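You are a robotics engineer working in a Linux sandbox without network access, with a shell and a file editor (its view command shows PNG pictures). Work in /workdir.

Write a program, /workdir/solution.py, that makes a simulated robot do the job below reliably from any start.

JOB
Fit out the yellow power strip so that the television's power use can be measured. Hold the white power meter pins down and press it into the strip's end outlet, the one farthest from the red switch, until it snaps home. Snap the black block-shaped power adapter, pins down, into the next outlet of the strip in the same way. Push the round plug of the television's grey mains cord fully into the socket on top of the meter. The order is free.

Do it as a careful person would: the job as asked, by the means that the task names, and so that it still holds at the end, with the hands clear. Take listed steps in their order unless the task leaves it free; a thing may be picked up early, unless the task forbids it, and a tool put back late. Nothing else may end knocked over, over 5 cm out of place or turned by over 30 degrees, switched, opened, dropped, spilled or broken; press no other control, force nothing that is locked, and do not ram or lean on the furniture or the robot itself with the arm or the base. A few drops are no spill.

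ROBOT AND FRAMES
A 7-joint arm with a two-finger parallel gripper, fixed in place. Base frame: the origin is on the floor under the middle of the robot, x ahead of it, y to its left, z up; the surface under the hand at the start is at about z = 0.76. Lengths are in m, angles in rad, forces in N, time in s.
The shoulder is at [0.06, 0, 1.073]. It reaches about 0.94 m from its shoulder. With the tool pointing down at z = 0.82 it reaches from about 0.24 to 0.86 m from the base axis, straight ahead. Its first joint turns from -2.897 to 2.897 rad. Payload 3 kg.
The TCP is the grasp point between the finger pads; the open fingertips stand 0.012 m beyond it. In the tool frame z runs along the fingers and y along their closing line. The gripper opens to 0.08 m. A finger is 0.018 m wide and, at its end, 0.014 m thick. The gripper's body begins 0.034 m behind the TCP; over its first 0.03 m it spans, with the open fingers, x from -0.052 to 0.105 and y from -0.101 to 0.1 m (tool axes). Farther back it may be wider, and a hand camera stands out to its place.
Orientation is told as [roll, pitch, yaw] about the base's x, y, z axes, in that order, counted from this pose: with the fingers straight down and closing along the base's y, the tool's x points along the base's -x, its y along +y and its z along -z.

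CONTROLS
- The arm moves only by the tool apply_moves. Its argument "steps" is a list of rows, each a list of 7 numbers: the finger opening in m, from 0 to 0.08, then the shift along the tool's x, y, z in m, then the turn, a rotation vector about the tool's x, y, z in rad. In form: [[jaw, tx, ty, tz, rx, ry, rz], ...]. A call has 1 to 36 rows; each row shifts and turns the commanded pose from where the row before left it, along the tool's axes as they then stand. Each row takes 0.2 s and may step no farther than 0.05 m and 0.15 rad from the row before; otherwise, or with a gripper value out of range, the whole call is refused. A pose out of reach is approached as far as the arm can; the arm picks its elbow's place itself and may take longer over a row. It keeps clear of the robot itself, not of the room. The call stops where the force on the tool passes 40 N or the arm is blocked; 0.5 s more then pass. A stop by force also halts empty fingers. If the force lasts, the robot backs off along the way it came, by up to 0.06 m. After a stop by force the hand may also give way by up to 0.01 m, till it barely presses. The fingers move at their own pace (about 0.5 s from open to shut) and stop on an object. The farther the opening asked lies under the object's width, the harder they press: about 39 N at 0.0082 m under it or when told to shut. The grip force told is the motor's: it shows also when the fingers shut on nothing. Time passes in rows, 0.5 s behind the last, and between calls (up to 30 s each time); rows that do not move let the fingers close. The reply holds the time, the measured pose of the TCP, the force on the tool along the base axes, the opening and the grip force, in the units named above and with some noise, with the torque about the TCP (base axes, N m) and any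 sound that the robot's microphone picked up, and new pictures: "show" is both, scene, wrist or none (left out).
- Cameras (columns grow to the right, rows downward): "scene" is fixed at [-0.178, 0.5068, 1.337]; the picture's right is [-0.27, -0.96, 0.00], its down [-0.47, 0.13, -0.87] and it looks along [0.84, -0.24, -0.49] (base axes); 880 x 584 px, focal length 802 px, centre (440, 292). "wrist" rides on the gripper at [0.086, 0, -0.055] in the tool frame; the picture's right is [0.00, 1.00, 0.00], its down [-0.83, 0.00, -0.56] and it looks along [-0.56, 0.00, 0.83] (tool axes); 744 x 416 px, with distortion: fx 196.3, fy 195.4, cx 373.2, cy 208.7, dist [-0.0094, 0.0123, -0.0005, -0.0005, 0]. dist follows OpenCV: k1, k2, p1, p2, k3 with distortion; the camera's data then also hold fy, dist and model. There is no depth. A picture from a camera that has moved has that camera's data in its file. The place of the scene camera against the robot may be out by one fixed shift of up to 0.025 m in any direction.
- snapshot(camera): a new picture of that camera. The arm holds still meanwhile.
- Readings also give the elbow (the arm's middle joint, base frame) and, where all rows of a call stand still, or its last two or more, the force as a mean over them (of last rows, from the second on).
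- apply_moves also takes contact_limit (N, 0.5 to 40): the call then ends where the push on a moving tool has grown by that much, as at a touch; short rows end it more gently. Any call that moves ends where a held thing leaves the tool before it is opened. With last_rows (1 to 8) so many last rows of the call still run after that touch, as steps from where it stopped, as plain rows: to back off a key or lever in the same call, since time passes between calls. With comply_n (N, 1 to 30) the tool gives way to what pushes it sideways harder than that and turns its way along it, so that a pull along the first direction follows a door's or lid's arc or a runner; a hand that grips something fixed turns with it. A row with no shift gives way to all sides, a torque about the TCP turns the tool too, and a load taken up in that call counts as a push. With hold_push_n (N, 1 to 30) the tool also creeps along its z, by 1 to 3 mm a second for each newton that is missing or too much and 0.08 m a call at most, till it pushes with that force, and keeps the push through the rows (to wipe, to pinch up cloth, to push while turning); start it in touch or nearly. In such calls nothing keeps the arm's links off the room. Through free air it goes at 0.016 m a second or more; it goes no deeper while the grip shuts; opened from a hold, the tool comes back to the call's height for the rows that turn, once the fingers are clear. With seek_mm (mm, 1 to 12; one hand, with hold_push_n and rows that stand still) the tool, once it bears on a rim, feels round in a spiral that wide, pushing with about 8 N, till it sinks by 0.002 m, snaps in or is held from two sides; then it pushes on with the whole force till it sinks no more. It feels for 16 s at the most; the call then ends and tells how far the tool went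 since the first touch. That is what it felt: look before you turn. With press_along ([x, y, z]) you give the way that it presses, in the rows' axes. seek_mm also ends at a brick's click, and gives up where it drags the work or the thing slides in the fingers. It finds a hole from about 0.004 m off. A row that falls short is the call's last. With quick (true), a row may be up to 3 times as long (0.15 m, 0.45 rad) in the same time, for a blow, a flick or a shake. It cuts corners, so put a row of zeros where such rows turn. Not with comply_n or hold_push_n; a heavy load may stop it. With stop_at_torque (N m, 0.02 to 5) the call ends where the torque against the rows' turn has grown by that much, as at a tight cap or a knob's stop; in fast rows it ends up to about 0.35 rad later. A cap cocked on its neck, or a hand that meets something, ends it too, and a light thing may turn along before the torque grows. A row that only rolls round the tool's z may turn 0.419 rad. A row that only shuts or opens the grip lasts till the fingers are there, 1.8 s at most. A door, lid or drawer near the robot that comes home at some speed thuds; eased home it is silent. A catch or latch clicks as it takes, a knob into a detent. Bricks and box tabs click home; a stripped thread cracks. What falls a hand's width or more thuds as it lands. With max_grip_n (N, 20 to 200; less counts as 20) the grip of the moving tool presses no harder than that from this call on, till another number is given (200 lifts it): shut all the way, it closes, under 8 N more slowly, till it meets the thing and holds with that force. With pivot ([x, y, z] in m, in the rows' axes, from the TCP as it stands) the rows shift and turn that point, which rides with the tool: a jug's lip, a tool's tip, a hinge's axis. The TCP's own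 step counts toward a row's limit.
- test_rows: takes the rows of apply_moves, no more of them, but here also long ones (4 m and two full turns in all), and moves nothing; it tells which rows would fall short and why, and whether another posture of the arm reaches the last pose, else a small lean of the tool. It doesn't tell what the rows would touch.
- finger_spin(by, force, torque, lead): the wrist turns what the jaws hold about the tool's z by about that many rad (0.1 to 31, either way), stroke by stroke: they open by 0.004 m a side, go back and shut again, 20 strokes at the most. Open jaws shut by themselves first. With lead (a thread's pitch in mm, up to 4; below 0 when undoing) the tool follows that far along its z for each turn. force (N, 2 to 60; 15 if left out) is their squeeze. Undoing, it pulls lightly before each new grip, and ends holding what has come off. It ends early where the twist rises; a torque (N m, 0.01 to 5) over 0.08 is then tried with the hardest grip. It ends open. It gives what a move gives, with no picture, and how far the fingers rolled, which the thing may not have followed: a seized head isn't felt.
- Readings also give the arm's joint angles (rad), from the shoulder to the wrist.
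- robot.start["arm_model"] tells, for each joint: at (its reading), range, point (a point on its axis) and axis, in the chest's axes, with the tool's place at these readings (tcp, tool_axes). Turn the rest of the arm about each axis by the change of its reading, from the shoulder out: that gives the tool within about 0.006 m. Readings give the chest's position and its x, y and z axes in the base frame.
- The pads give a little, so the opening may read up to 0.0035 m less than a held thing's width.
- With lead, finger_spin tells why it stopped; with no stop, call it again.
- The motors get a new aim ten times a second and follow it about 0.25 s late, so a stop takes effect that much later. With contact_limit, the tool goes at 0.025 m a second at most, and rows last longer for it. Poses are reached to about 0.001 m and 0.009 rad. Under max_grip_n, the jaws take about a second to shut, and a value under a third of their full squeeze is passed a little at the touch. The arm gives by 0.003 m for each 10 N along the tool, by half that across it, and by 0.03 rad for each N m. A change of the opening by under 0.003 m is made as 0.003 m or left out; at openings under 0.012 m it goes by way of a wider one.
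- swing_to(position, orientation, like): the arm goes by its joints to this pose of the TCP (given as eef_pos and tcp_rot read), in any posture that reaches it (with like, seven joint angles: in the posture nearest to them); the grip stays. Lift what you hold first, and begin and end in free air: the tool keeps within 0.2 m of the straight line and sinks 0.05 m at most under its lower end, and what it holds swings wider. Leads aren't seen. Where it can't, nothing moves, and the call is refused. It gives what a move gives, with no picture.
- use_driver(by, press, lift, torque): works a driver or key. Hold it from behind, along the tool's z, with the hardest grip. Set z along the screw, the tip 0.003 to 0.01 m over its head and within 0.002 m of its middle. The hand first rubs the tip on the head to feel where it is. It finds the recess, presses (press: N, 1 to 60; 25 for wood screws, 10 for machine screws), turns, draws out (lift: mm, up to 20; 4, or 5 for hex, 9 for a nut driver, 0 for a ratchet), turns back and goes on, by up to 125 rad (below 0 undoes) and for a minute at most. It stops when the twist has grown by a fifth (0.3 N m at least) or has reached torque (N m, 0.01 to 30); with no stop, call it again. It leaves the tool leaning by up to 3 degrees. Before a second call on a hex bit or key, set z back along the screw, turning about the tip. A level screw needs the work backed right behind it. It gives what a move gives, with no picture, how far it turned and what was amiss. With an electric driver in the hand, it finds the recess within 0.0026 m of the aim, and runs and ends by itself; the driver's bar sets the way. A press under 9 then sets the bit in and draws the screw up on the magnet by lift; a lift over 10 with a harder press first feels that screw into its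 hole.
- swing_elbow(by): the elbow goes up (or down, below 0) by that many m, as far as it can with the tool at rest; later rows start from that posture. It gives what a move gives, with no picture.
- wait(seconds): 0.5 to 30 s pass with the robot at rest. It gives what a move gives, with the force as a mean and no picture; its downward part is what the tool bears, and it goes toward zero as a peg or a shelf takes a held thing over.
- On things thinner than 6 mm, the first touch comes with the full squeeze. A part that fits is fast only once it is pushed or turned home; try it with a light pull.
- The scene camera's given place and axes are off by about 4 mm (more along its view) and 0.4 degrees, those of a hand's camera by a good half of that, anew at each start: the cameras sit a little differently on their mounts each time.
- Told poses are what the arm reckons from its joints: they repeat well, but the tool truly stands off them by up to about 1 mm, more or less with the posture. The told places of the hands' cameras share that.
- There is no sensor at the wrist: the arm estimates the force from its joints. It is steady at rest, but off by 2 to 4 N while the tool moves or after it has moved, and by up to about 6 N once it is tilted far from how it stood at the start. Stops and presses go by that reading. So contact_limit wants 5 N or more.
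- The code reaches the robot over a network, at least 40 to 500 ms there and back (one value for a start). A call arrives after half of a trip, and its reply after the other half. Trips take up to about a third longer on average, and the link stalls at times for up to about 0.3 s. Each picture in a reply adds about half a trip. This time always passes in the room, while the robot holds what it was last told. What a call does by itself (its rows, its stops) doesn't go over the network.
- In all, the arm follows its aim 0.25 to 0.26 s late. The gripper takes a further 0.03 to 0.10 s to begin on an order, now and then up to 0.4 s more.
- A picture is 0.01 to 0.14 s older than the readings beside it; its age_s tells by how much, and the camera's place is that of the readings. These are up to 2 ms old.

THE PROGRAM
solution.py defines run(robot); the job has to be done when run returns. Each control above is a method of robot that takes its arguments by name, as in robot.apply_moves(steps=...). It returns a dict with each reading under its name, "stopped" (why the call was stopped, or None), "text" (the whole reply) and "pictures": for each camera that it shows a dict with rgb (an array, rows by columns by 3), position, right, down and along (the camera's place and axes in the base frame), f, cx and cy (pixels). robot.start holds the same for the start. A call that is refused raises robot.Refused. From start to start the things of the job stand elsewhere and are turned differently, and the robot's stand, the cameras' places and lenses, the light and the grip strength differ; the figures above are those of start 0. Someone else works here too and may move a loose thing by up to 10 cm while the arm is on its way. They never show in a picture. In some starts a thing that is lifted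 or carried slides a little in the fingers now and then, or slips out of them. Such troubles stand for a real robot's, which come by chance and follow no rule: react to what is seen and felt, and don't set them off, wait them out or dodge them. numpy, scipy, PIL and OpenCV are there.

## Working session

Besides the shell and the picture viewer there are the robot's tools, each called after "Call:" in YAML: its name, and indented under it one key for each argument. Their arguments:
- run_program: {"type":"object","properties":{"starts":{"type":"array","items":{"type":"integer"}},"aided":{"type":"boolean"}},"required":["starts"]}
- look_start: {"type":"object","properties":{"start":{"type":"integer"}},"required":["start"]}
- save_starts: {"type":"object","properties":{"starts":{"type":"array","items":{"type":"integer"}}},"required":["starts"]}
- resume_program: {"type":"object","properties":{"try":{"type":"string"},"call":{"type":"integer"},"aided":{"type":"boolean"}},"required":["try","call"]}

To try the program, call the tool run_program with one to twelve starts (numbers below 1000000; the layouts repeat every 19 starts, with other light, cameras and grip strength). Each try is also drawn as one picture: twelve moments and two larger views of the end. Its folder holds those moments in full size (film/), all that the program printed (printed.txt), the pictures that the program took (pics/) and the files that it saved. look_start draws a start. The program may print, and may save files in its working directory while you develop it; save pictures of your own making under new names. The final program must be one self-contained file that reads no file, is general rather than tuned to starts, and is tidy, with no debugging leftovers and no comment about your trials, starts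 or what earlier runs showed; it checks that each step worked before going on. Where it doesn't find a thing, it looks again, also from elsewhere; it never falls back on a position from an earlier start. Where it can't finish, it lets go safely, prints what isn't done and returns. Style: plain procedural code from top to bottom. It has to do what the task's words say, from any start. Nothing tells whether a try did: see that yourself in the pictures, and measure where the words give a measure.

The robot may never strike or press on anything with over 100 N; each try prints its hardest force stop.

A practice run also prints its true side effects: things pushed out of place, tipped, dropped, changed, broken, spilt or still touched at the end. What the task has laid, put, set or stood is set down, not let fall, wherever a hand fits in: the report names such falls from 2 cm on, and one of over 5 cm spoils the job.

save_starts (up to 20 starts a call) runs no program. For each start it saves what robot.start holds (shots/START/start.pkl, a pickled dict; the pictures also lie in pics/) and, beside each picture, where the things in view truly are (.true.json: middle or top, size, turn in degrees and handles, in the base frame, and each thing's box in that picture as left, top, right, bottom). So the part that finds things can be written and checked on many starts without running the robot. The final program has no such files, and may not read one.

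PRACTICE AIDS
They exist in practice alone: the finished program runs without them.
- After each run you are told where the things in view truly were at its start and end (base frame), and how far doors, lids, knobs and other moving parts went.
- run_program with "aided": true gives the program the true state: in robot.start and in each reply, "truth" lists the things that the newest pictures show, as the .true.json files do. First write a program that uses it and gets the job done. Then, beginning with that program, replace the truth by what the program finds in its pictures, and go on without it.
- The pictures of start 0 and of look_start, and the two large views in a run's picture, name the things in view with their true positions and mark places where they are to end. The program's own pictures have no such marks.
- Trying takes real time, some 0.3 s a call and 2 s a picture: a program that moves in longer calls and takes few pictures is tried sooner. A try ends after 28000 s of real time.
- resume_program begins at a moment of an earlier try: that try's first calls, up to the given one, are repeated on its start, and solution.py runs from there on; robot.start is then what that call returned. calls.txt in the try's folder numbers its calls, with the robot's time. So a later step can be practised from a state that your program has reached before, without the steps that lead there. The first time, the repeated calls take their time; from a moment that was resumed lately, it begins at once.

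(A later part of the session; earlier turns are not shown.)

```bash
cd /workdir; cat src/d_see.py src/e_find.py
```

```text
# ---------------------------------------------------------------- seeing

def project(view, points):
    """Pixel positions of points given in the base frame."""
    seen = place(inv(view.told @ state.mount), points)
    return seen[..., :2] / np.maximum(seen[..., 2:], 0.005) * view.lens.diagonal()[:2] + view.lens[:2, 2]


def sample(image, pixels):
    pixels = np.atleast_3d(pixels).astype(np.float32)
    return cv2.remap(image, pixels, None, cv2.INTER_LINEAR)


def cover(view, parts):
    """A mask of the pixels that these convex parts, given in the base frame, cover."""
    mask = np.zeros(view.rgb.shape[:2], np.uint8)
    for part in parts:
        hull = cv2.convexHull(np.round(np.clip(project(view, part), -3e3, 3e3) * 16).astype(np.int32))
        cv2.fillConvexPoly(mask, hull, 1, shift=4)
    return mask


def view_of(reply):
    """The hand camera's picture, with colour channels that are scaled to the table's colour.

    clear marks what the hand does not hide; room tells how far down from the ceiling each line of sight is free.
    """
    picture = reply["pictures"]["wrist"]
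    axes = Rotation.from_matrix(np.transpose([picture[key] for key in ("right", "down", "along")])).as_matrix()
    lens = np.array([[picture["f"], 0, picture["cx"]], [0, picture["fy"], picture["cy"]], [0, 0, 1]])
    raw = picture["rgb"].astype(np.float32)
    source, _ = cv2.initUndistortRectifyMap(lens, np.array(picture["dist"]), None, lens, raw.shape[1::-1], cv2.CV_32FC2)
    view = SimpleNamespace(rgb=cv2.remap(raw, source, None, cv2.INTER_CUBIC), lens=lens,
                           told=frame(picture["position"], axes), tool=tool_of(reply))
    red, green, blue = cv2.split(cv2.GaussianBlur(view.rgb, (0, 0), 0.7))
    teal = (green > 1.4 * red) & (blue > 1.3 * red) & (green > 30)
    table = np.median(view.rgb[teal], axis=0) if teal.any() else np.array([35.0, 110.0, 100.0])
    view.bright = np.maximum(green, red) / table[1]
    view.pale = np.maximum(np.minimum(red, blue) - green * table[0] / table[1], 0) / (table[1] - table[0])
    view.yellow = np.maximum(np.minimum(red, green) - blue, 0) / table[1]
    view.red = np.maximum(red - 1.5 * np.maximum(green, blue), 0) / table[1]
    fingers = [(part + [0, reply["opening"] / 2, 0]) * [1, side, 1] for part in FINGER for side in (-1, 1)]
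    hidden = cover(view, [place(view.tool, part) for part in fingers])
    hidden[int(project(view, place(view.tool, PALM_EDGE))[1]):] = 1
    view.clear = cv2.erode(sample(np.ones_like(hidden), source) * (1 - hidden), np.ones((5, 5)), borderValue=0)
    bare = (view.pale < 0.3 * view.bright) & (blue > 0.6 * green) & (view.bright > 0.4)
    view.room = view.clear * np.float32(np.where(bare, CEILING, (view.yellow > 0.35) * (CEILING - PLATE_HEIGHT)))
    return view


def look(tool=None):
    if tool is not None:
        travel(tool)
    rest(1, show="wrist")
    view = view_of(state.reply)
    if tool is not None:
        state.views.append(view)
    return view


def grid(plane, half, grain):
    """Points that cover a square in the xy plane of a pose."""
    ticks = np.arange(-round(half / grain), round(half / grain) + 1) * grain
    x, y = np.meshgrid(ticks, ticks)
    return place(plane, np.dstack([x, y, 0 * x]))


def find_slots(view, guess, reach=0.012, turns=(0,)):
    """The pixel positions of a socket's three slots, sought near the guess; None if they are not seen."""
    grain = 0.00025
    x, y = grid(np.eye(4), 0.016, grain).transpose(2, 0, 1)[:2]
    pattern = sum((abs(x - u) < 0.0015) & (abs(y - v) < 0.0039) for u, v, _ in PINS)
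    pattern = cv2.GaussianBlur(1 - pattern.astype(np.float32), (0, 0), 2.5)
    found = []
    for angle in turns:
        plane = guess @ turn("z", angle)
        image = sample(view.bright, project(view, grid(plane, 0.016 + reach, grain)))
        _, score, _, (column, row) = cv2.minMaxLoc(cv2.matchTemplate(image, pattern, cv2.TM_CCOEFF_NORMED))
        found.append((score, plane @ shift(column * grain - reach, row * grain - reach),
                      image[row:row + len(x), column:column + len(x)]))
    score, plane, patch = max(found, key=lambda entry: entry[0])
    if score < 0.7:
        return None
    slots = PINS.copy()
    for slot in slots:
        for _ in range(3):
            window = (abs(x - slot[0]) < 0.0035) & (abs(y - slot[1]) < 0.006)
            plate, hole = np.percentile(patch[window], 80), patch[window].min()
            dark = window * np.clip((plate - patch) / (plate - hole + 1e-6) - 0.15, 1e-6, 0.5)
            slot[:2] = (dark * x).sum() / dark.sum(), (dark * y).sum() / dark.sum()
    pixels = project(view, place(plane, slots))
    return pixels if sample(view.clear, pixels[None]).all() else None


def outline(view, pose, parts):
    """Points on a shape's visible silhouette, in the shape's frame, and its outward normals there."""
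    hulls, points, normals, owner = [], [], [], []
    for index, part in enumerate(parts):
        pixels = project(view, place(pose, part))
        ring = cv2.convexHull(pixels.astype(np.float32), returnPoints=False).ravel()
        hulls.append(pixels[ring].astype(np.float32))
        ring = np.r_[ring, ring[0]]
        sides = np.diff(pixels[ring], axis=0)
        run = np.r_[0, np.cumsum(norm(sides, axis=1))]
        stops = np.linspace(0, run[-1], int(min(run[-1] / 2 + 1, 120)), endpoint=False)
        along = sides[np.searchsorted(run[1:-1], stops, side="right")]
        points.append(np.transpose([np.interp(stops, run, column) for column in part[ring].T]))
        normals.append(along[:, ::-1] * [1, -1] / (norm(along, axis=1, keepdims=True) + 1e-9))
        owner += [index] * len(stops)
    points, normals = np.vstack(points), np.vstack(normals)
    pixels = project(view, place(pose, points))
    keep = sample(view.clear, pixels[None])[0] > 0
    for index, hull in enumerate(hulls if len(hulls) > 1 else []):
        keep &= [other == index or cv2.pointPolygonTest(hull, tuple(pixel), False) < 0
                 for other, pixel in zip(owner, pixels + normals)]
    return points[keep], normals[keep]


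def find_edges(view, thing, pixels, normals, reach):
    """How far along each normal the thing's edge lies, in pixels, and how plain it is (0 to 1)."""
    ticks = np.arange(-reach - 3, reach + 3.1, 0.5)
    line = pixels[:, None] + ticks[:, None] * normals[:, None]
    profile = sample(getattr(view, thing.channel), line)
    inside, outside = profile[:, :-10], profile[:, 10:]
    sign = thing.sign or np.where(profile[:, -1:] > 1.3 * profile[:, :1] + 0.2, -1, 1)
    slope = sign * (profile[:, 3:-7] - profile[:, 7:-3])
    contrast = sign * (inside - outside) / (np.maximum(inside, outside) + 0.1)
    before, here, after, ticks = slope[:, :-2], slope[:, 1:-1], slope[:, 2:], ticks[6:-6]
    plain = np.clip(contrast[:, 1:-1] * 3 - 0.5, 0, 1) * (here >= before) * (here > after)
    plain *= sample(view.clear, line[:, 6:-6])
    steep = np.maximum(here, 0) / (slope.max(axis=1, keepdims=True) + 1e-6)
    best = np.arange(len(pixels)), np.argmax(plain * (1 + steep) * (1 - 0.5 * (ticks / reach) ** 2), axis=1)
    bend = np.minimum(before[best] - 2 * here[best] + after[best], -1e-6)
    return ticks[best[1]] + np.clip(0.25 * (before[best] - after[best]) / bend, -0.5, 0.5), plain[best]


def fit(views, thing, pose, reaches=(10, 8, 6, 5, 4, 3, 2, 2), doubts=lambda pose: []):
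    """Fit a thing's silhouette to the views; give its pose and the share of the outline that agrees.

    doubts(pose) lists how far a pose strays from what else is known of it, in standard deviations.
    """
    share = 0.0
    for reach in reaches:
        edges = []
        for view in views:
            points, normals = outline(view, pose, thing.parts)
            if len(points):
                pixels = project(view, place(pose, points))
                offset, plain = find_edges(view, thing, pixels, normals, reach)
                edges.append((view, points, normals, (pixels * normals).sum(axis=1) + offset, plain))
        if sum(len(edge[1]) for edge in edges) < 12:
            return pose, 0.0

        def misses(pose):
            return np.concatenate([(project(view, place(pose, points)) * normals).sum(axis=1) - target
                                   for view, points, normals, target, _ in edges] + [doubts(pose)])

        plain, miss = np.concatenate([edge[4] for edge in edges]), misses(pose)
        scale = np.array([0.001] * 3 + [0.02] * 3)
        slopes = np.transpose([(misses(pose @ nudge(step)) - miss) * 10 for step in np.diag(scale / 10)])
        step, weight = np.zeros(6), np.ones(len(miss))
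        for _ in range(4):
            left = (miss + slopes @ step)[:len(plain)]
            weight[:len(plain)] = plain / (1 + (left / (0.3 * reach)) ** 2)
            step = -np.linalg.solve(slopes.T * weight @ slopes + 0.1 * np.eye(6), slopes.T * weight @ miss)
        pose, share = pose @ nudge(step * scale), np.mean((plain > 0.3) & (abs(left) < 1.2))
    return pose, share


def close_up(view, centre, radius, size=72):
    """An enlarged part of a view."""
    pixel = project(view, centre)
    zoom = size / 2 / norm(project(view, centre + radius * view.told[:3, 0]) - pixel)
    warp = np.array([[zoom, 0, size / 2 - zoom * pixel[0]], [0, zoom, size / 2 - zoom * pixel[1]], [0, 0, 1]])
    return SimpleNamespace(told=view.told, lens=warp @ view.lens, zoom=zoom,
                           rgb=cv2.warpAffine(view.rgb, warp[:2], (size, size)),
                           clear=cv2.warpAffine(view.clear, warp[:2], (size, size)))


def pin_evidence(view, thing, pose, twists=(0,)):
    """For each twist of a thing about its z axis, how well its pins explain the picture there.

    The pins mirror their surroundings, so each face may have any colour.
    """
    view = close_up(view, place(pose, (0, 0, -PIN_LENGTH / 2)), 0.022)
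    camera = place(inv(pose), (view.told @ state.mount)[:3, 3])
    body = cover(view, [place(pose, part) for part in thing.parts])
    window = cover(view, [place(pose, lathe([(0.015, 0), (0.015, -0.015)]))]) & view.clear
    rim = cv2.morphologyEx(body, cv2.MORPH_GRADIENT, np.ones((7, 7)))
    window = (window & (1 - rim) & (1 - body if camera[2] > 0 else 1)) > 0
    if window.sum() < 200:
        return np.zeros(len(twists))
    rows, columns = np.array(np.nonzero(window)) / len(window) - 0.5
    backdrop = [rows ** i * columns ** j for i in range(5) for j in range(5 - i)] + [body[window]]
    colours = np.log(np.maximum(view.rgb[window], 0) + 20)

    def unexplained(terms):
        terms = np.array(terms, float)
        return np.sum((colours - terms.T @ np.linalg.solve(terms @ terms.T + 1e-6 * np.eye(len(terms)), terms @ colours)) ** 2)

    evidence = []
    for twist in twists:
        eye, faces, nearer = place(turn("z", -twist), camera), [], np.zeros_like(body)
        for index in np.argsort(norm(PINS - eye, axis=1)):
            for axis in range(3):
                side = np.sign(eye[axis] - BLADES[index][:, axis].mean()) * BLADES[index][:, axis]
                face = cover(view, [place(pose @ turn("z", twist), BLADES[index][side == side.max()])]) & (1 - nearer)
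                faces.append(cv2.GaussianBlur(face.astype(np.float32), (0, 0), 0.8 * view.zoom)[window])
                nearer |= face
        evidence.append(np.log(unexplained(backdrop) / unexplained(backdrop + faces)))
    return np.array(evidence)


# ---------------------------------------------------------------- finding

def lowest(thing, pose):
    """The height of the thing's lowest point above the table."""
    return place(pose, np.vstack(thing.parts + thing.feet))[:, 2].min() - state.table


def resting(thing, spot, attitude, floor=0.0):
    """The pose of a thing that rests at this spot, on the table or on something as high as the floor."""
    pose = frame(spot) @ attitude @ inv(frame(thing.anchor))
    return shift(z=floor - lowest(thing, pose)) @ pose


def best_fit(views, thing, spot, floor=0.0):
    """Fit the thing at a spot, starting from every way in which it may lie; give its pose and share."""
    def doubts(pose):
        return [(lowest(thing, pose) - floor) / (0.001 if len(views) == 1 else 0.008)]

    guesses = [fit(views, thing, resting(thing, spot, turn("z", yaw) @ attitude, floor), (12, 8, 5), doubts)
               for attitude in thing.rests for yaw in range(0, 360, thing.yaw_step)]
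    guesses.sort(key=lambda guess: -guess[1])
    return max((fit(views, thing, pose @ shift(x=slide), doubts=doubts) for pose, _ in guesses[:4]
                for slide in (0, -0.012, 0.012, -0.025, 0.025)), key=lambda guess: guess[1])


def spots(views, thing, middle, half):
    """Places level with the middle where the views show a patch of the thing's colour and size; nearest first."""
    grain = 0.002
    points = grid(frame(middle), half, grain)
    seen = sum(sample(view.clear, project(view, points)) for view in views)
    marked = sum(sample(thing.mark(view) * view.clear, project(view, points)) for view in views)
    patches = cv2.morphologyEx(np.uint8((marked == seen) & (seen > 0)), cv2.MORPH_CLOSE, np.ones((3, 3)))
    girth = cv2.GaussianBlur(cv2.distanceTransform(patches, cv2.DIST_L2, 5), (0, 0), 1) * grain
    peaks = (girth == cv2.dilate(girth, np.ones((21, 21)))) & (girth > thing.girth[0]) & (girth < thing.girth[1])
    found = []
    for row, column in np.argwhere(peaks):
        spot, ring = points[row, column], int(2.2 * girth[row, column] / grain)
        around = patches[max(row - ring, 0):row + ring + 1, max(column - ring, 0):column + ring + 1]
        if 0.3 < norm(spot[:2]) < 0.95 and around.mean() < 0.65:
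            found.append(spot)
    return sorted(found, key=lambda spot: norm(spot - middle))


def sightings(view, thing):
    """Poses that the thing may have in an overview, the likeliest first."""
    found = [best_fit([view], thing, spot) for spot in spots([view], thing, [*view.told[:2, 3], state.table + 0.03], 0.5)]
    return [pose for pose, share in sorted(found, key=lambda entry: -entry[1]) if share > 0.45]


def viewpoint(spot, yaw, lean=0.0, height=0.11):
    """A tool pose over a spot, with a yaw that is counted from the arm's own direction."""
    return drawn_in(tool_at(spot + [0, 0, height], heading(spot) + yaw, lean))


def calibrate(strip):
    """Find the strip, the table's height and how the camera sits, from the outlets' slots."""
    seen = []
    for along, yaw, lean in ((-0.06, 100, 0), (-0.02, 10, 20), (-0.06, -80, 0), (-0.12, 170, -20), (-0.12, 30, -15)):
        view = look(viewpoint(place(strip, (along, 0, 0)), yaw, lean, 0.10))
        for outlet in (END_OUTLET, NEXT_OUTLET):
            pixels = find_slots(view, strip @ outlet, 0.016)
            if pixels is not None:
                seen.append((view, place(outlet, PINS), pixels))
        if not seen:
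            return None

    def placed(values):
        return strip @ nudge([*values[6:9], 0, 0, values[9]])

    def misses(values):
        state.mount = nudge(values[:6])
        return np.concatenate([(project(view, place(placed(values), slots)) - pixels).ravel()
                               for view, slots, pixels in seen] + [values[:6] / 0.02])

    values = least_squares(misses, np.zeros(10), x_scale=0.01, loss="soft_l1", f_scale=0.3).x
    if misses(values).std() > 0.45 or len({id(view) for view, _, _ in seen}) < 4:
        state.mount = np.eye(4)
        return None
    state.table, state.calibrated = placed(values)[2, 3] - PLATE_HEIGHT, True
    return placed(values)


def measure_sockets(views, guess, sockets, reach=0.012, turns=(0, -8, 8)):
    """Correct the place and yaw of a thing by the slots of its sockets; None if none is seen."""
    seen = [(view, place(socket, PINS), find_slots(view, guess @ socket, reach, turns))
            for view in views for socket in sockets]
    seen = [entry for entry in seen if entry[2] is not None]
    if not seen:
        return None

    def placed(values):
        return guess @ nudge([values[0], values[1], 0, 0, 0, values[2]])

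    answer = least_squares(lambda values: np.concatenate(
        [(project(view, place(placed(values), slots)) - pixels).ravel() for view, slots, pixels in seen]),
        np.zeros(3), x_scale=0.01)
    return placed(answer.x) if answer.fun.std() < 1.5 else None


def like_poses(thing, pose):
    """The poses in which a box-shaped thing has nearly the same silhouette."""
    quarter = 90 if thing is ADAPTER else 180
    middle = frame(thing.anchor)
    return [pose @ middle @ turn("z", end) @ turn("y", side) @ inv(middle)
            for end in (0, 180) for side in range(0, 360, quarter)]


def stub_darkness(views, pose):
    """How much darker than its surroundings the place of the adapter's cord stub is."""
    darkness = []
    for view in views:
        free = view.clear & (1 - cv2.dilate(cover(view, [place(pose, ADAPTER.parts[0])]), np.ones((3, 3))))
        stub = cover(view, [place(pose, CORD_STUB)])
        around = cv2.dilate(stub, np.ones((11, 11))) & (1 - cv2.dilate(stub, np.ones((5, 5)))) & free
        if (stub & free).sum() > 8 and around.any():
            darkness.append(1 - view.bright[stub & free > 0].mean() / np.median(view.bright[around > 0]))
    return np.mean(darkness) if darkness else 0.0


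def right_way_round(views, thing, pose):
    """Tell by pins, slots and cord which of the like poses the adapter or the meter has; None if none fits."""
    def signs(pose):
        pins = [pin_evidence(view, thing, pose)[0] for view in views]
        worth = sum(evidence - 0.4 for evidence in pins if evidence)
        if thing is ADAPTER:
            return worth + 2 * stub_darkness(views, pose)
        facing = [view for view in views if (inv(pose @ METER_SOCKET) @ view.told)[2, 3] > 0.03]
        return worth + sum(find_slots(view, pose @ METER_SOCKET, 0.004) is not None for view in facing)

    print("signs", np.round(sorted(map(signs, like_poses(thing, pose)))[::-1][:3], 2))
    pose = max(like_poses(thing, pose), key=signs)
    return fit(views, thing, pose, (4, 3, 2))[0] if signs(pose) > 0.25 else None


def inspect_strip(pose):
    """Look at the strip from close by; give its exact pose, or None if it is not there."""
    pose = shift(*pose[:2, 3], state.table + PLATE_HEIGHT) @ turn("z", heading(pose[:3, 0]))
    if not state.calibrated:
        return calibrate(pose)
    view = look(viewpoint(place(pose, (-0.1, 0, 0)), 20, height=0.16))
    return measure_sockets([view], pose, SOCKETS, 0.016)


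def look_round(spot):
    return [look(viewpoint(spot, yaw, height=0.125)) for yaw in (160, 40, -80)]


def make_out(views, thing, guess):
    """The pose and share of the thing that the views show near a guess, on the table or on top of the others."""
    best, spot = fit(views, thing, guess), place(guess, thing.anchor)
    for floor in (0, PLATE_HEIGHT, PLATE_HEIGHT + METER_SOCKET[2, 3]):
        middle = np.r_[spot[:2], state.table + floor + 0.025]
        for near in spots(views, thing, middle, 0.16)[:2] or [middle]:
            best = max(best, best_fit(views, thing, near, floor), key=lambda guess: guess[1])
            if best[1] > 0.75:
                return best
    return best


def inspect(thing, pose):
    """Look round the place of a pose from close by; give the thing's exact pose, or None if it is not there."""
    if thing is STRIP:
        return inspect_strip(pose)
    for _ in range(2):
        spot = place(pose, thing.anchor)
        views = look_round(spot)
        pose, share = make_out(views, thing, pose)
        print("inspect", thing.name, round(share, 2), np.round(place(pose, thing.anchor), 3), round(tilt_of(pose)), round(lowest(thing, pose), 3))
        if share < 0.45 or norm(place(pose, thing.anchor)[:2] - spot[:2]) < 0.04:
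            break
    if share < 0.6:
        return None
    return pose if thing is PLUG else right_way_round(views, thing, pose)


def guesses_for(thing):
    """Where the thing was last known to be, and then what one overview after another shows."""
    if thing.name in state.places:
        yield state.places[thing.name]
    near = state.places.get(thing.name, state.places.get(STRIP.name, hand()))[:3, 3]
    for swing, radius in ((0, 0.52), (-20, 0.45), (15, 0.66), (-45, 0.6), (45, 0.45)):
        azimuth = heading(near) + swing
        overview = look(tool_at(place(turn("z", azimuth), (radius, 0, state.table + 0.32)), azimuth + 180, -25))
        yield from sightings(overview, thing)[:2]


def note(thing, pose):
    """Keep a thing's pose in mind; what is plugged into the strip goes with the strip."""
    state.places[thing.name] = pose
    for seated in state.home:
        state.places[seated.name] = state.places[STRIP.name] @ seated.seat


def find(thing):
    for guess in guesses_for(thing):
        pose = inspect(thing, guess)
        if pose is not None:
            note(thing, pose)
            for known in (thing, *state.home):
                parts = [place(state.places[known.name], part) for part in known.parts]
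                room = state.table + CEILING - np.vstack(parts)[:, 2].max()
                for view in state.views:
                    view.room = np.maximum(view.room, np.float32(room) * (cover(view, parts) & view.clear))
            return pose
    raise Trouble(f"the {thing.name} was not found")
```

```bash
cd /workdir; cat src/f_grasp.py
```

```text
# ---------------------------------------------------------------- grasping

def bounds(thing):
    points = np.vstack(thing.parts)
    return points.min(axis=0), points.max(axis=0)


def inside(points, thing, margin):
    """Which points, given in a thing's frame, lie within a margin of the box round it."""
    low, high = bounds(thing)
    return np.all((points > low - margin) & (points < high + margin), axis=-1)


def finger_points(opening):
    """Points that fill the fingers, in the tool's frame."""
    finger = np.array([(x, opening / 2 + y + max(0, -0.4 * z), z) for x in (-0.01, 0, 0.01)
                       for y in (0, 0.007, 0.014) for z in np.linspace(-0.03, 0.012, 7)])
    return np.vstack([finger, finger * [1, -1, 1]])


def collides(points, thing):
    """Whether one of the points lies in the strip or what is plugged in, leaving out the given thing."""
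    return any(inside(place(inv(state.places[other.name]), points), other, 0.003).any()
               for other in (STRIP, *state.home) if other is not thing)


def crowding(points, thing):
    """How many of the points no view shows to be in free air; infinite if they collide with what is known."""
    if points[:, 2].min() < state.table + 0.004 or collides(points, thing):
        return np.inf
    if thing is not None:
        points = points[~inside(place(inv(state.places[thing.name]), points), thing, 0.005)]
    for view in state.views:
        if len(points):
            room = sample(view.room, project(view, points)[:, None])[:, 0]
            points = points[points[:, 2] < state.table + CEILING - room]
    return len(points)


def over(tool, distance):
    """The tool pose from which the fingers slide down along a thing's sides to this one."""
    up = np.array([0, 0, 1]) - tool[2, 1] * tool[:3, 1]
    return frame(distance * up / norm(up)) @ tool


def hand_crowding(tool, opening, thing):
    """The crowding of the open hand as it is lowered to this pose."""
    fingers = [place(over(tool, distance), finger_points(opening)) for distance in (0, 0.02, 0.04)]
    return crowding(np.vstack([place(tool, BODY), *fingers]), thing)


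def can_reach(tool, rise=0.07):
    return posture(tool) is not None and posture(over(tool, rise)) is not None


def grip(tool, width, cost=0):
    """A way to hold a thing: the tool's pose in the thing's frame, the width between the pads, and a cost."""
    return SimpleNamespace(tool=tool, width=width, opening=min(width + 0.024, OPEN), cost=cost)


def pressing_grips(thing):
    """The grips in which a thing can be pressed into a socket; the deeper ones hold it more safely."""
    if thing is PLUG:
        return [grip(tool_at(NECK, yaw, lean), 0.0108, 5 * abs(lean))
                for yaw in range(0, 360, 10) for lean in (0, -10, 10, -20, 20, -30, 30, -45, 45)]
    if thing is ADAPTER:
        middle, sides = (0, -0.002), ((90, 0.048, 0), (-90, 0.048, 30), (0, 0.064, 60), (180, 0.064, 60))
    else:
        middle, sides = (-0.004, 0), ((180, 0.06, 0), (0, 0.06, 100))
    return [grip(tool_at((*middle, height), yaw, lean), width, cost + extra) for yaw, width, cost in sides
            for height, lean, extra in ((0.019, 0, 0), (0.028, 0, 40), (0.028, -18, 80), (0.028, 18, 80))]


def turning_grips(thing):
    """Grips from all round the adapter or the meter that keep off the meter's keys."""
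    low, high = bounds(thing)
    if thing is ADAPTER:
        sides = ((0, None, 0.048), (1, None, 0.064))
    else:
        sides = ((1, None, 0.06), (2, low[0] + 0.009, 0.039), (2, -0.015, 0.044))
    grips = []
    for (axis, x, width), (depth, cost), angle, sign in product(sides, ((0.014, 0), (0.006, 80)), range(32), (1, -1)):
        back, across = np.roll(turn("x", 11.25 * angle)[:3, 1], axis), sign * np.eye(3)[axis]
        inner = (high - low) / 2 - depth
        point = (low + high) / 2 + np.clip(0.08 * back, -inner, inner)
        tool = frame((x or point[0], *point[1:]), np.transpose([np.cross(back, across), across, -back]))
        fingers = place(tool, finger_points(width))
        on_keys = thing is METER and np.all((fingers > METER_KEYS[0]) & (fingers < METER_KEYS[1]), axis=1).any()
        if not on_keys and not inside(place(tool, BODY), thing, 0.003).any():
            grips.append(grip(tool, width, cost))
    return grips


def grip_cost(thing, pose, way):
    """How awkward it is to hold the thing in this way where it has this pose."""
    tool = pose @ way.tool
    lean = tilt_of(tool @ DOWN)
    crowd = hand_crowding(tool, way.opening, thing) if lean < 60 else np.inf
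    if crowd > 70:
        return np.inf
    if thing is PLUG:
        crowd += min(crowding(place(tool, LINE_OF_SIGHT), thing), 20)
    tried = sum(gap(tool, other)[0] < 0.015 and gap(tool, other)[1] < 15 for other in state.blocked)
    return way.cost + 5 * crowd + lean ** 2 / 40 + 200 * abs(tool[2, 1]) + 500 * tried


def suits_socket(thing, socket, way):
    """Whether the hand can bring the thing to its socket when it holds it in this way."""
    tool = socket @ way.tool
    stations = [shift(0.004, 0.004) @ tool] + [frame(stand_off(tool)) @ tool] * (thing is PLUG)
    return np.isfinite(hand_crowding(tool, way.opening, thing)) and all(can_reach(at, 0.035) for at in stations)


def stand_off(tool):
    """The shift that brings the camera to where it sees past the plug in the fingers."""
    return -0.024 * level(tool[:3, 0])


def usable_grips(thing, pose, grips):
    """Those of the grips, with their costs, that the hand can take where the thing lies; the best first."""
    costs = [grip_cost(thing, pose, way) for way in grips]
    for index in np.argsort(costs):
        if np.isfinite(costs[index]) and can_reach(pose @ grips[index].tool):
            yield grips[index], costs[index]


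def wrist_turn(start, goal):
    """How far the wrist has to turn between two tool poses."""
    first, last = (wrap(lean_and_yaw(tool)[1] - heading(tool[:3, 3]) - 45) for tool in (start, goal))
    return abs(last - first)


def check_unmoved(thing, pose, view):
    def doubts(other):
        return step_between(pose, other)[2:] / [0.001, 0.03, 0.03, 0.05]

    seen, share = fit([view], thing, pose, (8, 6, 4, 3, 2), doubts)
    print("unmoved", round(share, 2), np.round(step_between(pose, seen) * 1000))
    if share < (0.2 if thing is PLUG else 0.4) or norm(place(seen, thing.anchor) - place(pose, thing.anchor)) > 0.006:
        raise Trouble(f"the {thing.name} is no longer where it was")


def take(thing, pose, way):
    """Grasp a thing where it lies."""
    tool = pose @ way.tool
    print("take", thing.name, "yaw", np.round(lean_and_yaw(tool)[1]), "lean", round(tilt_of(tool @ DOWN)), "theta", round(tilt_of(way.tool @ DOWN)), "crowd", hand_crowding(tool, way.opening, thing))
    state.jaw = way.opening
    state.blocked.append(tool)
    travel(over(tool, 0.07))
    check_unmoved(thing, pose, look())
    if not move(tool, within=0.0012, contact_limit=10):
        raise Trouble(f"the hand met something on its way to the {thing.name}")
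    check_unmoved(thing, pose, look())
    miss = step_between(hand(), tool)
    set_jaw(SHUT)
    state.load = SimpleNamespace(thing=thing, held=shift(miss[0], 0, miss[2]) @ inv(way.tool), way=way, taken=pose)
    check_held()
    state.blocked.pop()


def check_held():
    load = state.load
    if abs(state.reply["opening"] - load.way.width) > 0.0035:
        note(load.thing, hand() @ load.held)
        raise Trouble(f"the {load.thing.name} is not between the fingers")


def carry(pose, **options):
    """Move the hand so that the thing in it goes straight to this pose."""
    arrived = move(pose @ inv(state.load.held), stride=0.01, twist=0.07, contact_limit=12, **options)
    check_held()
    if not arrived:
        raise Trouble(f"the {state.load.thing.name} could not be carried on")


def route(pose):
    """Tool poses that take the held thing to a pose, a finger's width over whatever is in the way, so that it
    cannot fall far; and for each, whether the thing would brush the strip if it slid down in the fingers."""
    load = state.load
    shape = np.vstack([lattice(*bounds(load.thing)), *load.thing.feet])
    shape = np.vstack([place(load.held, shape), finger_points(load.way.width)])
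    way, rises = way_between(hand(), pose @ inv(load.held), 0.012, 0.07), []
    for step in way:
        points, body = (place(shift(z=-0.007) @ step, part) for part in (shape, BODY))
        tries = state.table + 0.005 + np.arange(0, 0.14, 0.005) - min(points[:, 2].min(), body[:, 2].min())
        rises.append(min(tries, key=lambda rise: np.inf if collides(body + [0, 0, rise], load.thing)
                         else crowding(points + [0, 0, rise], load.thing) + 2000 * rise))
    stops = [shift(z=rise) @ step for rise, step in zip(maximum_filter1d(rises, 3), way)]
    return stops, [collides(place(shift(z=-0.025) @ stop, shape), load.thing) for stop in stops]


def transport(pose):
    """Carry the held thing to a pose in legs, and look after each how it is held; give those views."""
    views, stalls = [], 0
    while len(views) < 25 and stalls < 3:
        stops, risky = route(pose)
        leg = [hand(), *stops[:1 + np.count_nonzero(np.cumsum(np.where(risky[1:], 5, 1)) <= 10)]]
        print("transport", [int(1000 * lowest(state.load.thing, stop @ state.load.held)) for stop in leg])
        steps = []
        for start, goal in zip(leg, leg[1:]):
            count = int(gap(start, goal)[0] / 0.015) + 1
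            steps += [step_between(start, goal) / count] * count
        smooth = send(steps, contact_limit=12)
        check_held()
        views.append(look())
        measure_held(views[-1])
        if smooth and leg[-1] is stops[-1]:
            carry(pose)
            return views
        stalls += not smooth
    raise Trouble(f"the {state.load.thing.name} met something on its way")


def measure_held(view):
    """Find how the thing sits in the fingers, which may have changed; tell whether it could be made out."""
    load, before = state.load, state.load.held
    grip_point, across = inv(before)[:3, 3], inv(before)[:3, 1]
    play, roll = (0.0003, 0.05) if load.thing is PLUG else (0.001, 0.01)

    def doubts(pose, slide=0.1):
        held = inv(view.tool) @ pose
        return [*(place(held, grip_point) / [play, 0.0004, slide]), *((held[:3, :3] @ across)[[0, 2]] / roll)]

    pose, share = fit([view], load.thing, view.tool @ before, (12, 8, 6, 4, 3, 2, 2), lambda pose: doubts(pose, play))
    if share < 0.85:
        starts = [shift(z=slide) @ turn("y", angle) @ before for slide in (0, 0.008, 0.016) for angle in (-25, -10, 0, 10, 25)]
        pose, share = max([(pose, share + 0.08)] + [fit([view], load.thing, view.tool @ start, doubts=doubts)
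                                                    for start in starts], key=lambda entry: entry[1])
    print("held", round(share, 2), np.round(step_between(inv(before), inv(pose) @ view.tool) * [1e3, 1e3, 1e3, 57.3, 57.3, 57.3], 1))
    if share > 0.35:
        load.held = inv(view.tool) @ pose
    return share > 0.35


def let_go():
    """Open the fingers and lift the hand clear."""
    set_jaw(state.load.way.opening)
    note(state.load.thing, hand() @ state.load.held)
    state.load = None
    move(over(hand(), 0.07), stride=0.02, within=0.01)


def downward():
    """The direction of the held thing's pins, in the tool's axes."""
    return -state.load.held[:3, 2]


def bear(force):
    """Bring the push along the held thing's pins to about this force."""
    for _ in range(4):
        rest(1)
        excess = -np.dot(state.reply["force"], hand()[:3, :3] @ downward()) - force
        if abs(excess) < 6 or (force == 0 and excess < 0):
            return
        send([np.r_[-downward() * excess * 0.0003, 0, 0, 0]])


def free_spot(thing, near, room):
    """A place on the bare table, in easy reach and close to the given point, with room round it."""
    grain = 0.005
    points = grid(shift(near[0], near[1], state.table + 0.01), 0.4, grain)
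    free = inside(place(inv(state.places[thing.name]), points), thing, 0.02)
    for view in state.views:
        free |= sample(view.room, project(view, points)) > CEILING - 0.01
    space = cv2.distanceTransform(cv2.medianBlur(free.astype(np.uint8), 3), cv2.DIST_L2, 5) * grain
    cost = (norm(points[..., :2] - near[:2], axis=2) + 6 * np.maximum(room - space, 0)
            + 3 * np.maximum(abs(norm(points[..., :2], axis=2) - 0.6) - 0.1, 0))
    return points.reshape(-1, 3)[cost.argmin()]


def set_down(pose, push=5):
    """Lower the held thing until it bears on what is under this pose."""
    transport(shift(z=0.01) @ pose)
    move(shift(z=-0.012) @ pose @ inv(state.load.held), stride=0.002, contact_limit=push)


def sweep(thing, pose, tips):
    """Lead the shut fingertips through these points to push a thing; tell whether there is room to do so."""
    for yaw in (0, 180):
        stroke = [tool_at(tip + [0, 0, 0.012], heading(tips[-1] - tips[0]) + yaw) for tip in tips]
        if all(can_reach(tool) and hand_crowding(tool, SHUT, thing) < 70 for tool in stroke):
            state.jaw = SHUT
            travel(over(stroke[0], 0.07))
            check_unmoved(thing, pose, look())
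            if not move(stroke[0], within=0.0015, contact_limit=8):
                raise Trouble(f"the fingers met something on their way to the {thing.name}")
            send([step_between(a, b) for a, b in zip(stroke, stroke[1:])], contact_limit=12)
            move(over(hand(), 0.07), within=0.01)
            return True
    return False


def tip_up(pose):
    """Roll the meter, which lies on its side or leans to it, back onto its pins; tell whether there is room."""
    side, ahead, hull = np.sign(pose[2, 1]), -level(pose[:3, 2]), np.vstack(METER.parts + METER.feet)
    rolled, arc = pose, []
    for _ in range(int(np.degrees(np.arctan2(abs(pose[2, 1]), pose[2, 2])) / 6)):
        arc.append(place(rolled, (-0.012, 0.023 * side, 0.043)) - 0.009 * ahead)
        pivot = hull[place(rolled @ turn("x", -6 * side), hull)[:, 2].argmin()]
        rolled = rolled @ frame(pivot) @ turn("x", -6 * side) @ frame(-pivot)
    landing = place(frame(0.015 * ahead) @ rolled, lattice(*bounds(METER)))
    print("tip up", round(tilt_of(pose)), collides(landing, METER))
    return not collides(landing, METER) and sweep(METER, pose, [arc[0] - 0.015 * ahead, *arc])


def shove(thing, pose):
    """Push a thing toward a spot that has more room round it; tell whether the fingers can get behind it."""
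    middle = place(pose, (-0.01 if thing is METER else 0, 0, 0.023))
    body, spot = place(pose, lattice(*bounds(thing), 0.005)), free_spot(thing, middle, 0.1)
    for veer in (0, 45, -45):
        ahead = turn("z", heading(spot - middle) + veer)[:3, 0]
        lane = body[abs(np.cross(body - middle, ahead)[:, 2]) < 0.016]
        height = max(lane[:, 2].max() - 0.012, state.table + PLATE_HEIGHT + 0.004)
        behind = ((lane[lane[:, 2] > height - 0.005] - middle) @ ahead).min(initial=0) - 0.016
        tips = [np.r_[(middle + (behind + along) * ahead)[:2], height] for along in np.arange(0, 0.05, 0.008)]
        print("shove", veer, round(heading(ahead)))
        if not collides(body + 0.02 * ahead + [0, 0, 0.004], thing) and sweep(thing, pose, tips):
            return True
    return False


def turn_over(thing, pose, socket):
    """Set a thing that lies awkwardly down again where there is room, a step nearer to standing on its pins.

    The adapter stays close to its socket, because its cord would drag other things along.
    """
    middle, tethered = place(pose, thing.anchor), thing is ADAPTER
    spot = free_spot(thing, (middle + socket[:3, 3]) / 2, 0.06) if tethered else free_spot(thing, middle, 0.09)
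    goals = []
    for steps_left, axis, angles in thing.stages:
        for angle, yaw in product(angles, range(0, 360, 30)):
            goal = resting(thing, spot, turn("z", yaw) @ turn(axis, angle))
            if steps_left < 0.5:
                facing = -goal[:3, 0] @ socket[:3, 0]
            else:
                righted = place(frame(-0.05 * level(goal[:3, 2])) @ goal, lattice(*bounds(thing)))
                facing = goal[:3, 2] @ level(spot) + 6 * collides(righted, thing)
            pull = tethered * norm(place(goal, CORD_STUB[0]) - place(socket, CORD_STUB[0]))
            goals.append((500 * steps_left + 50 * facing + 2500 * pull, goal))
    options = [(cost + worth + grip_cost(thing, goal, way) + wrist_turn(pose @ way.tool, goal @ way.tool) / 3, way, goal)
               for way, cost in islice(usable_grips(thing, pose, turning_grips(thing)), 50) for worth, goal in goals]
    for cost, way, goal in sorted(options, key=lambda option: option[0]):
        if np.isfinite(cost) and can_reach(goal @ way.tool):
            print("turn over", round(cost), round(tilt_of(pose)), "->", round(tilt_of(goal)), np.round(spot, 3), "lean", round(tilt_of(goal @ way.tool @ DOWN)))
            take(thing, pose, way)
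            set_down(goal)
            let_go()
            return
    if not shove(thing, pose):
        raise Trouble(f"there is no way to take hold of the {thing.name}")
```

```bash
cd /workdir; cat src/f_plug.py src/g_insert.py src/h_main.py
```

```text
# ---------------------------------------------------------------- the plug's twist

def side_viewpoints(pose):
    """Low tool poses round the plug, from different sides, from which its pins show."""
    options = []
    for yaw in range(0, 360, 20):
        for lean, height in ((30, 0.05), (15, 0.038), (0, 0.03), (30, 0.075), (0, 0.06)):
            for back in (0.02, 0.04, 0.06):
                tool = tool_at(shift(*pose[:2, 3], state.table + height)[:3, 3] - back * turn("z", yaw)[:3, 0], yaw, lean)
                camera = place(inv(pose) @ tool, CAMERA)
                shown = min(1 - 1.1 * camera[2] / norm(camera[:2]), 1) * norm(camera[:2]) / norm(camera) ** 2
                if shown > 1.5:
                    options.append((shown - hand_crowding(tool, OPEN, None) / 3, yaw, tool))
    chosen = []
    for worth, yaw, tool in sorted(options, key=lambda option: -option[0]):
        if worth > 0 and len(chosen) < 4 and all(abs(wrap(yaw - other)) > 35 for other, _ in chosen) and can_reach(tool):
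            print("side view", round(worth, 1), yaw, round(tilt_of(tool @ DOWN)), hand_crowding(tool, OPEN, None))
            chosen.append((yaw, tool))
    return [tool for _, tool in sorted(chosen, key=lambda entry: entry[0])]


def look_low(tool):
    state.jaw = OPEN
    travel(over(tool, 0.07))
    if not move(tool, stride=0.025):
        raise Trouble("the hand met something on its way down")
    view = look()
    move(over(tool, 0.07), within=0.01)
    return view


def find_twist(pose):
    """The plug's pose, turned about its axis to where its pins are."""
    tops = list(state.views)[-3:]
    sides = [look_low(tool) for tool in side_viewpoints(pose)]
    pose, share = fit(tops + sides, PLUG, pose, (4, 3, 2, 2))
    twists = np.arange(-180, 180, 2)
    evidence = sum((pin_evidence(view, PLUG, pose, twists) for view in tops + sides), np.zeros(len(twists)))
    best = twists[evidence.argmax()]
    print("twist", round(share, 2), round(evidence.max(), 2), round(evidence[abs(wrap(twists - best)) > 20].max(), 2), "yaw", round(heading((pose @ turn("z", best))[:3, 0])))
    if share < 0.4 or evidence.max() < 1.1 * evidence[abs(wrap(twists - best)) > 20].max():
        raise Trouble("the plug's pins cannot be made out")
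    return pose @ turn("z", best)


def upright(tool):
    """The tool pose without its lean."""
    return tool_at(tool[:3, 3], lean_and_yaw(tool)[1])


def straighten(socket):
    """If the hand leans too much to reach the socket, stand the plug on its pins and swing the hand upright over it."""
    load = state.load
    spot = free_spot(PLUG, place(load.taken, PLUG.anchor), 0.04)
    for _ in range(4):
        way = grip(inv(load.held), load.way.width)
        if suits_socket(PLUG, socket, way):
            return
        stands = [resting(PLUG, spot, turn("z", yaw)) for yaw in range(0, 360, 15)]
        stands = [stand for stand in stands if can_reach(stand @ way.tool) and can_reach(upright(stand @ way.tool))]
        if not stands:
            break
        set_down(min(stands, key=lambda stand: grip_cost(PLUG, stand, way) + wrist_turn(hand(), stand @ way.tool)))
        bear(20)
        stand = hand() @ load.held
        print("stand", state.reply["force"], round(tilt_of(stand), 1))
        move(upright(hand()), twist=0.05, within=0.01)
        load.held = inv(hand()) @ stand
        carry(shift(z=0.02) @ stand)
        measure_held(look())
    raise Trouble("the plug cannot be straightened in the fingers")


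# ---------------------------------------------------------------- plugging in

def height_over(socket):
    """How far the held thing's face stands over the socket's plate."""
    return (inv(socket) @ hand() @ state.load.held)[2, 3]


def lower(distance, limit):
    """Go along the pins until the push has grown by the limit."""
    count = int(distance / 0.002) + 1
    send([np.r_[downward() * distance / count, 0, 0, 0]] * count, contact_limit=limit)


def press_home(socket):
    """Push on a thing whose pins are in the slots, until it snaps or the push is as hard as it may be."""
    state.sounds = ""
    for limit in (32, 35, 38):
        lower(max(height_over(socket), 0) + 0.016, limit)
        rest(2)
        print("press", limit, state.sounds, round(height_over(socket) * 1000, 1), state.reply["force"])
        bear(0)
        if "snap" in state.sounds:
            return
        check_held()


def feel_in(socket):
    """Lower the held thing onto the socket and feel for the slots; tell whether the pins went in."""
    carry(socket @ shift(z=PIN_LENGTH + 0.004), within=0.0006)
    lower(0.011, 6)
    entered = max(height_over(socket), PIN_LENGTH) - 0.004
    print("touch", round(height_over(socket) * 1000, 1))
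    if height_over(socket) > entered:
        rest(3, hold_push_n=12, seek_mm=4, press_along=downward().tolist())
        print("seek", np.round(step_between(socket, hand() @ state.load.held) * [1e3, 1e3, 1e3, 57.3, 57.3, 57.3], 1), str(state.reply["stopped"])[17:60])
    check_held()
    return height_over(socket) < entered


def approach(socket):
    """Carry the held thing to just over the socket; give the socket's pose as it is seen on the way."""
    thing, goal = state.load.thing, socket @ shift(z=PIN_LENGTH + 0.012)
    if thing is PLUG:
        goal = frame(stand_off(socket @ inv(state.load.held))) @ goal
    views = transport(goal)
    outlets = [inv(thing.seat) @ outlet for outlet in (SOCKETS[3:] if thing is PLUG else SOCKETS[:3])]
    for back, view in enumerate(views[:-5:-1]):
        seen = measure_sockets([view], socket, outlets)
        if seen is not None:
            print("socket", back, np.round(step_between(socket, seen) * [1e3, 1e3, 1e3, 57.3, 57.3, 57.3], 1))
            return seen
    print("socket unseen")
    if thing is PLUG:
        check_unmoved(METER, socket @ inv(METER_SOCKET), views[-1])
    return socket


def insert(socket):
    """Carry the held thing to the socket and get its pins into the slots; give the socket's pose."""
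    load, socket = state.load, approach(socket)
    note(STRIP, socket @ inv(load.thing.seat))
    for twist in (0, 7, -14, 21, -28, 35, -42) if load.thing is PLUG else (0, 0, 0):
        if not measure_held(look()):
            raise Trouble(f"the {load.thing.name} cannot be made out in the fingers")
        load.held = load.held @ turn("z", twist)
        carry(socket @ shift(z=PIN_LENGTH + 0.01))
        if feel_in(socket):
            return socket
        bear(0)
        carry(shift(z=0.012) @ hand() @ load.held)
    raise Trouble(f"the pins of the {load.thing.name} do not find the slots")


# ---------------------------------------------------------------- the job

def put_back():
    """After a mishap, set down whatever is still in the fingers and lift the hand clear."""
    load = state.load
    if load is not None and state.reply["opening"] > 0.004:
        try:
            bear(0)
            if gap(hand() @ load.held, load.taken)[0] > 0.008:
                set_down(load.taken)
        except Trouble as trouble:
            print(f"While putting it back: {trouble}.")
        if state.reply["opening"] > 0.004:
            move(shift(z=-0.12) @ hand(), stride=0.005, contact_limit=5)
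            let_go()
    state.load = None
    move(over(hand(), 0.07), stride=0.02, within=0.01)


def depth_in(socket, pose):
    """How far a thing's face stands over a socket that its pins are in; infinite if they are not."""
    offset = step_between(socket, pose)
    print("depth", np.round(offset * [1e3, 1e3, 1e3, 57.3, 57.3, 57.3], 1))
    entered = norm(offset[:2]) < 0.005 and offset[2] < PIN_LENGTH - 0.004 and tilt_of(pose) < 12
    return offset[2] if entered else np.inf


def choose_grip(thing, pose, socket):
    """The best grip that suits both where the thing lies and its socket, or None."""
    options = []
    for way, cost in islice(usable_grips(thing, pose, pressing_grips(thing)), 40):
        cost += wrist_turn(pose @ way.tool, socket @ way.tool) / 3
        if suits_socket(thing, socket, way):
            options.append((cost, way))
        elif thing is PLUG and suits_socket(thing, socket, grip(upright(way.tool), way.width)):
            options.append((cost + 300, way))
    return min(options, key=lambda option: option[0])[1] if options else None


def is_seated(thing, tolerance):
    """Look whether a thing sits in its socket with no more than this gap."""
    socket = state.places[STRIP.name] @ thing.seat
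    pose, share = fit(look_round(place(socket, thing.anchor)), thing, socket)
    print("seated", thing.name, round(share, 2))
    return share > 0.5 and depth_in(socket, pose) < tolerance


def advance(thing):
    """Take a thing from wherever it is a step on toward its socket; tell whether it is home."""
    state.views.clear()
    socket = find(STRIP) @ thing.seat
    pose = find(thing)
    depth = depth_in(socket, pose)
    if depth < 0.002:
        return True
    if thing is PLUG:
        pose = find_twist(pose) if np.isinf(depth) else socket @ shift(z=depth)
    way = choose_grip(thing, pose, socket)
    if way is None:
        leans = thing is METER and abs(pose[2, 1]) > 0.4 and pose[2, 2] > (0.3 if state.tipped else -0.3)
        state.tipped = leans and tip_up(pose)
        if not state.tipped:
            turn_over(thing, pose, socket)
        return False
    take(thing, pose, way)
    if np.isinf(depth):
        if thing is PLUG:
            straighten(socket)
        socket = insert(socket)
    press_home(socket)
    if thing is PLUG:
        state.headroom = 0.25
    let_go()
    return is_seated(thing, 0.0035 if "snap" in state.sounds else 0.002)


def plug_in(thing):
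    """Get one thing home, starting afresh after each mishap."""
    for _ in range(5):
        try:
            if advance(thing):
                state.home.append(thing)
                note(STRIP, state.places[STRIP.name])
                return
        except (Trouble, state.robot.Refused) as trouble:
            print(f"Starting afresh: {trouble}.")
            put_back()


def run(robot):
    begin(robot)
    for _ in range(3):
        for thing in THINGS:
            if thing not in state.home and (thing is not PLUG or METER in state.home):
                plug_in(thing)
    for thing in THINGS:
        print(f"The {thing.name} is {'' if thing in state.home else 'NOT '}plugged in.")
```

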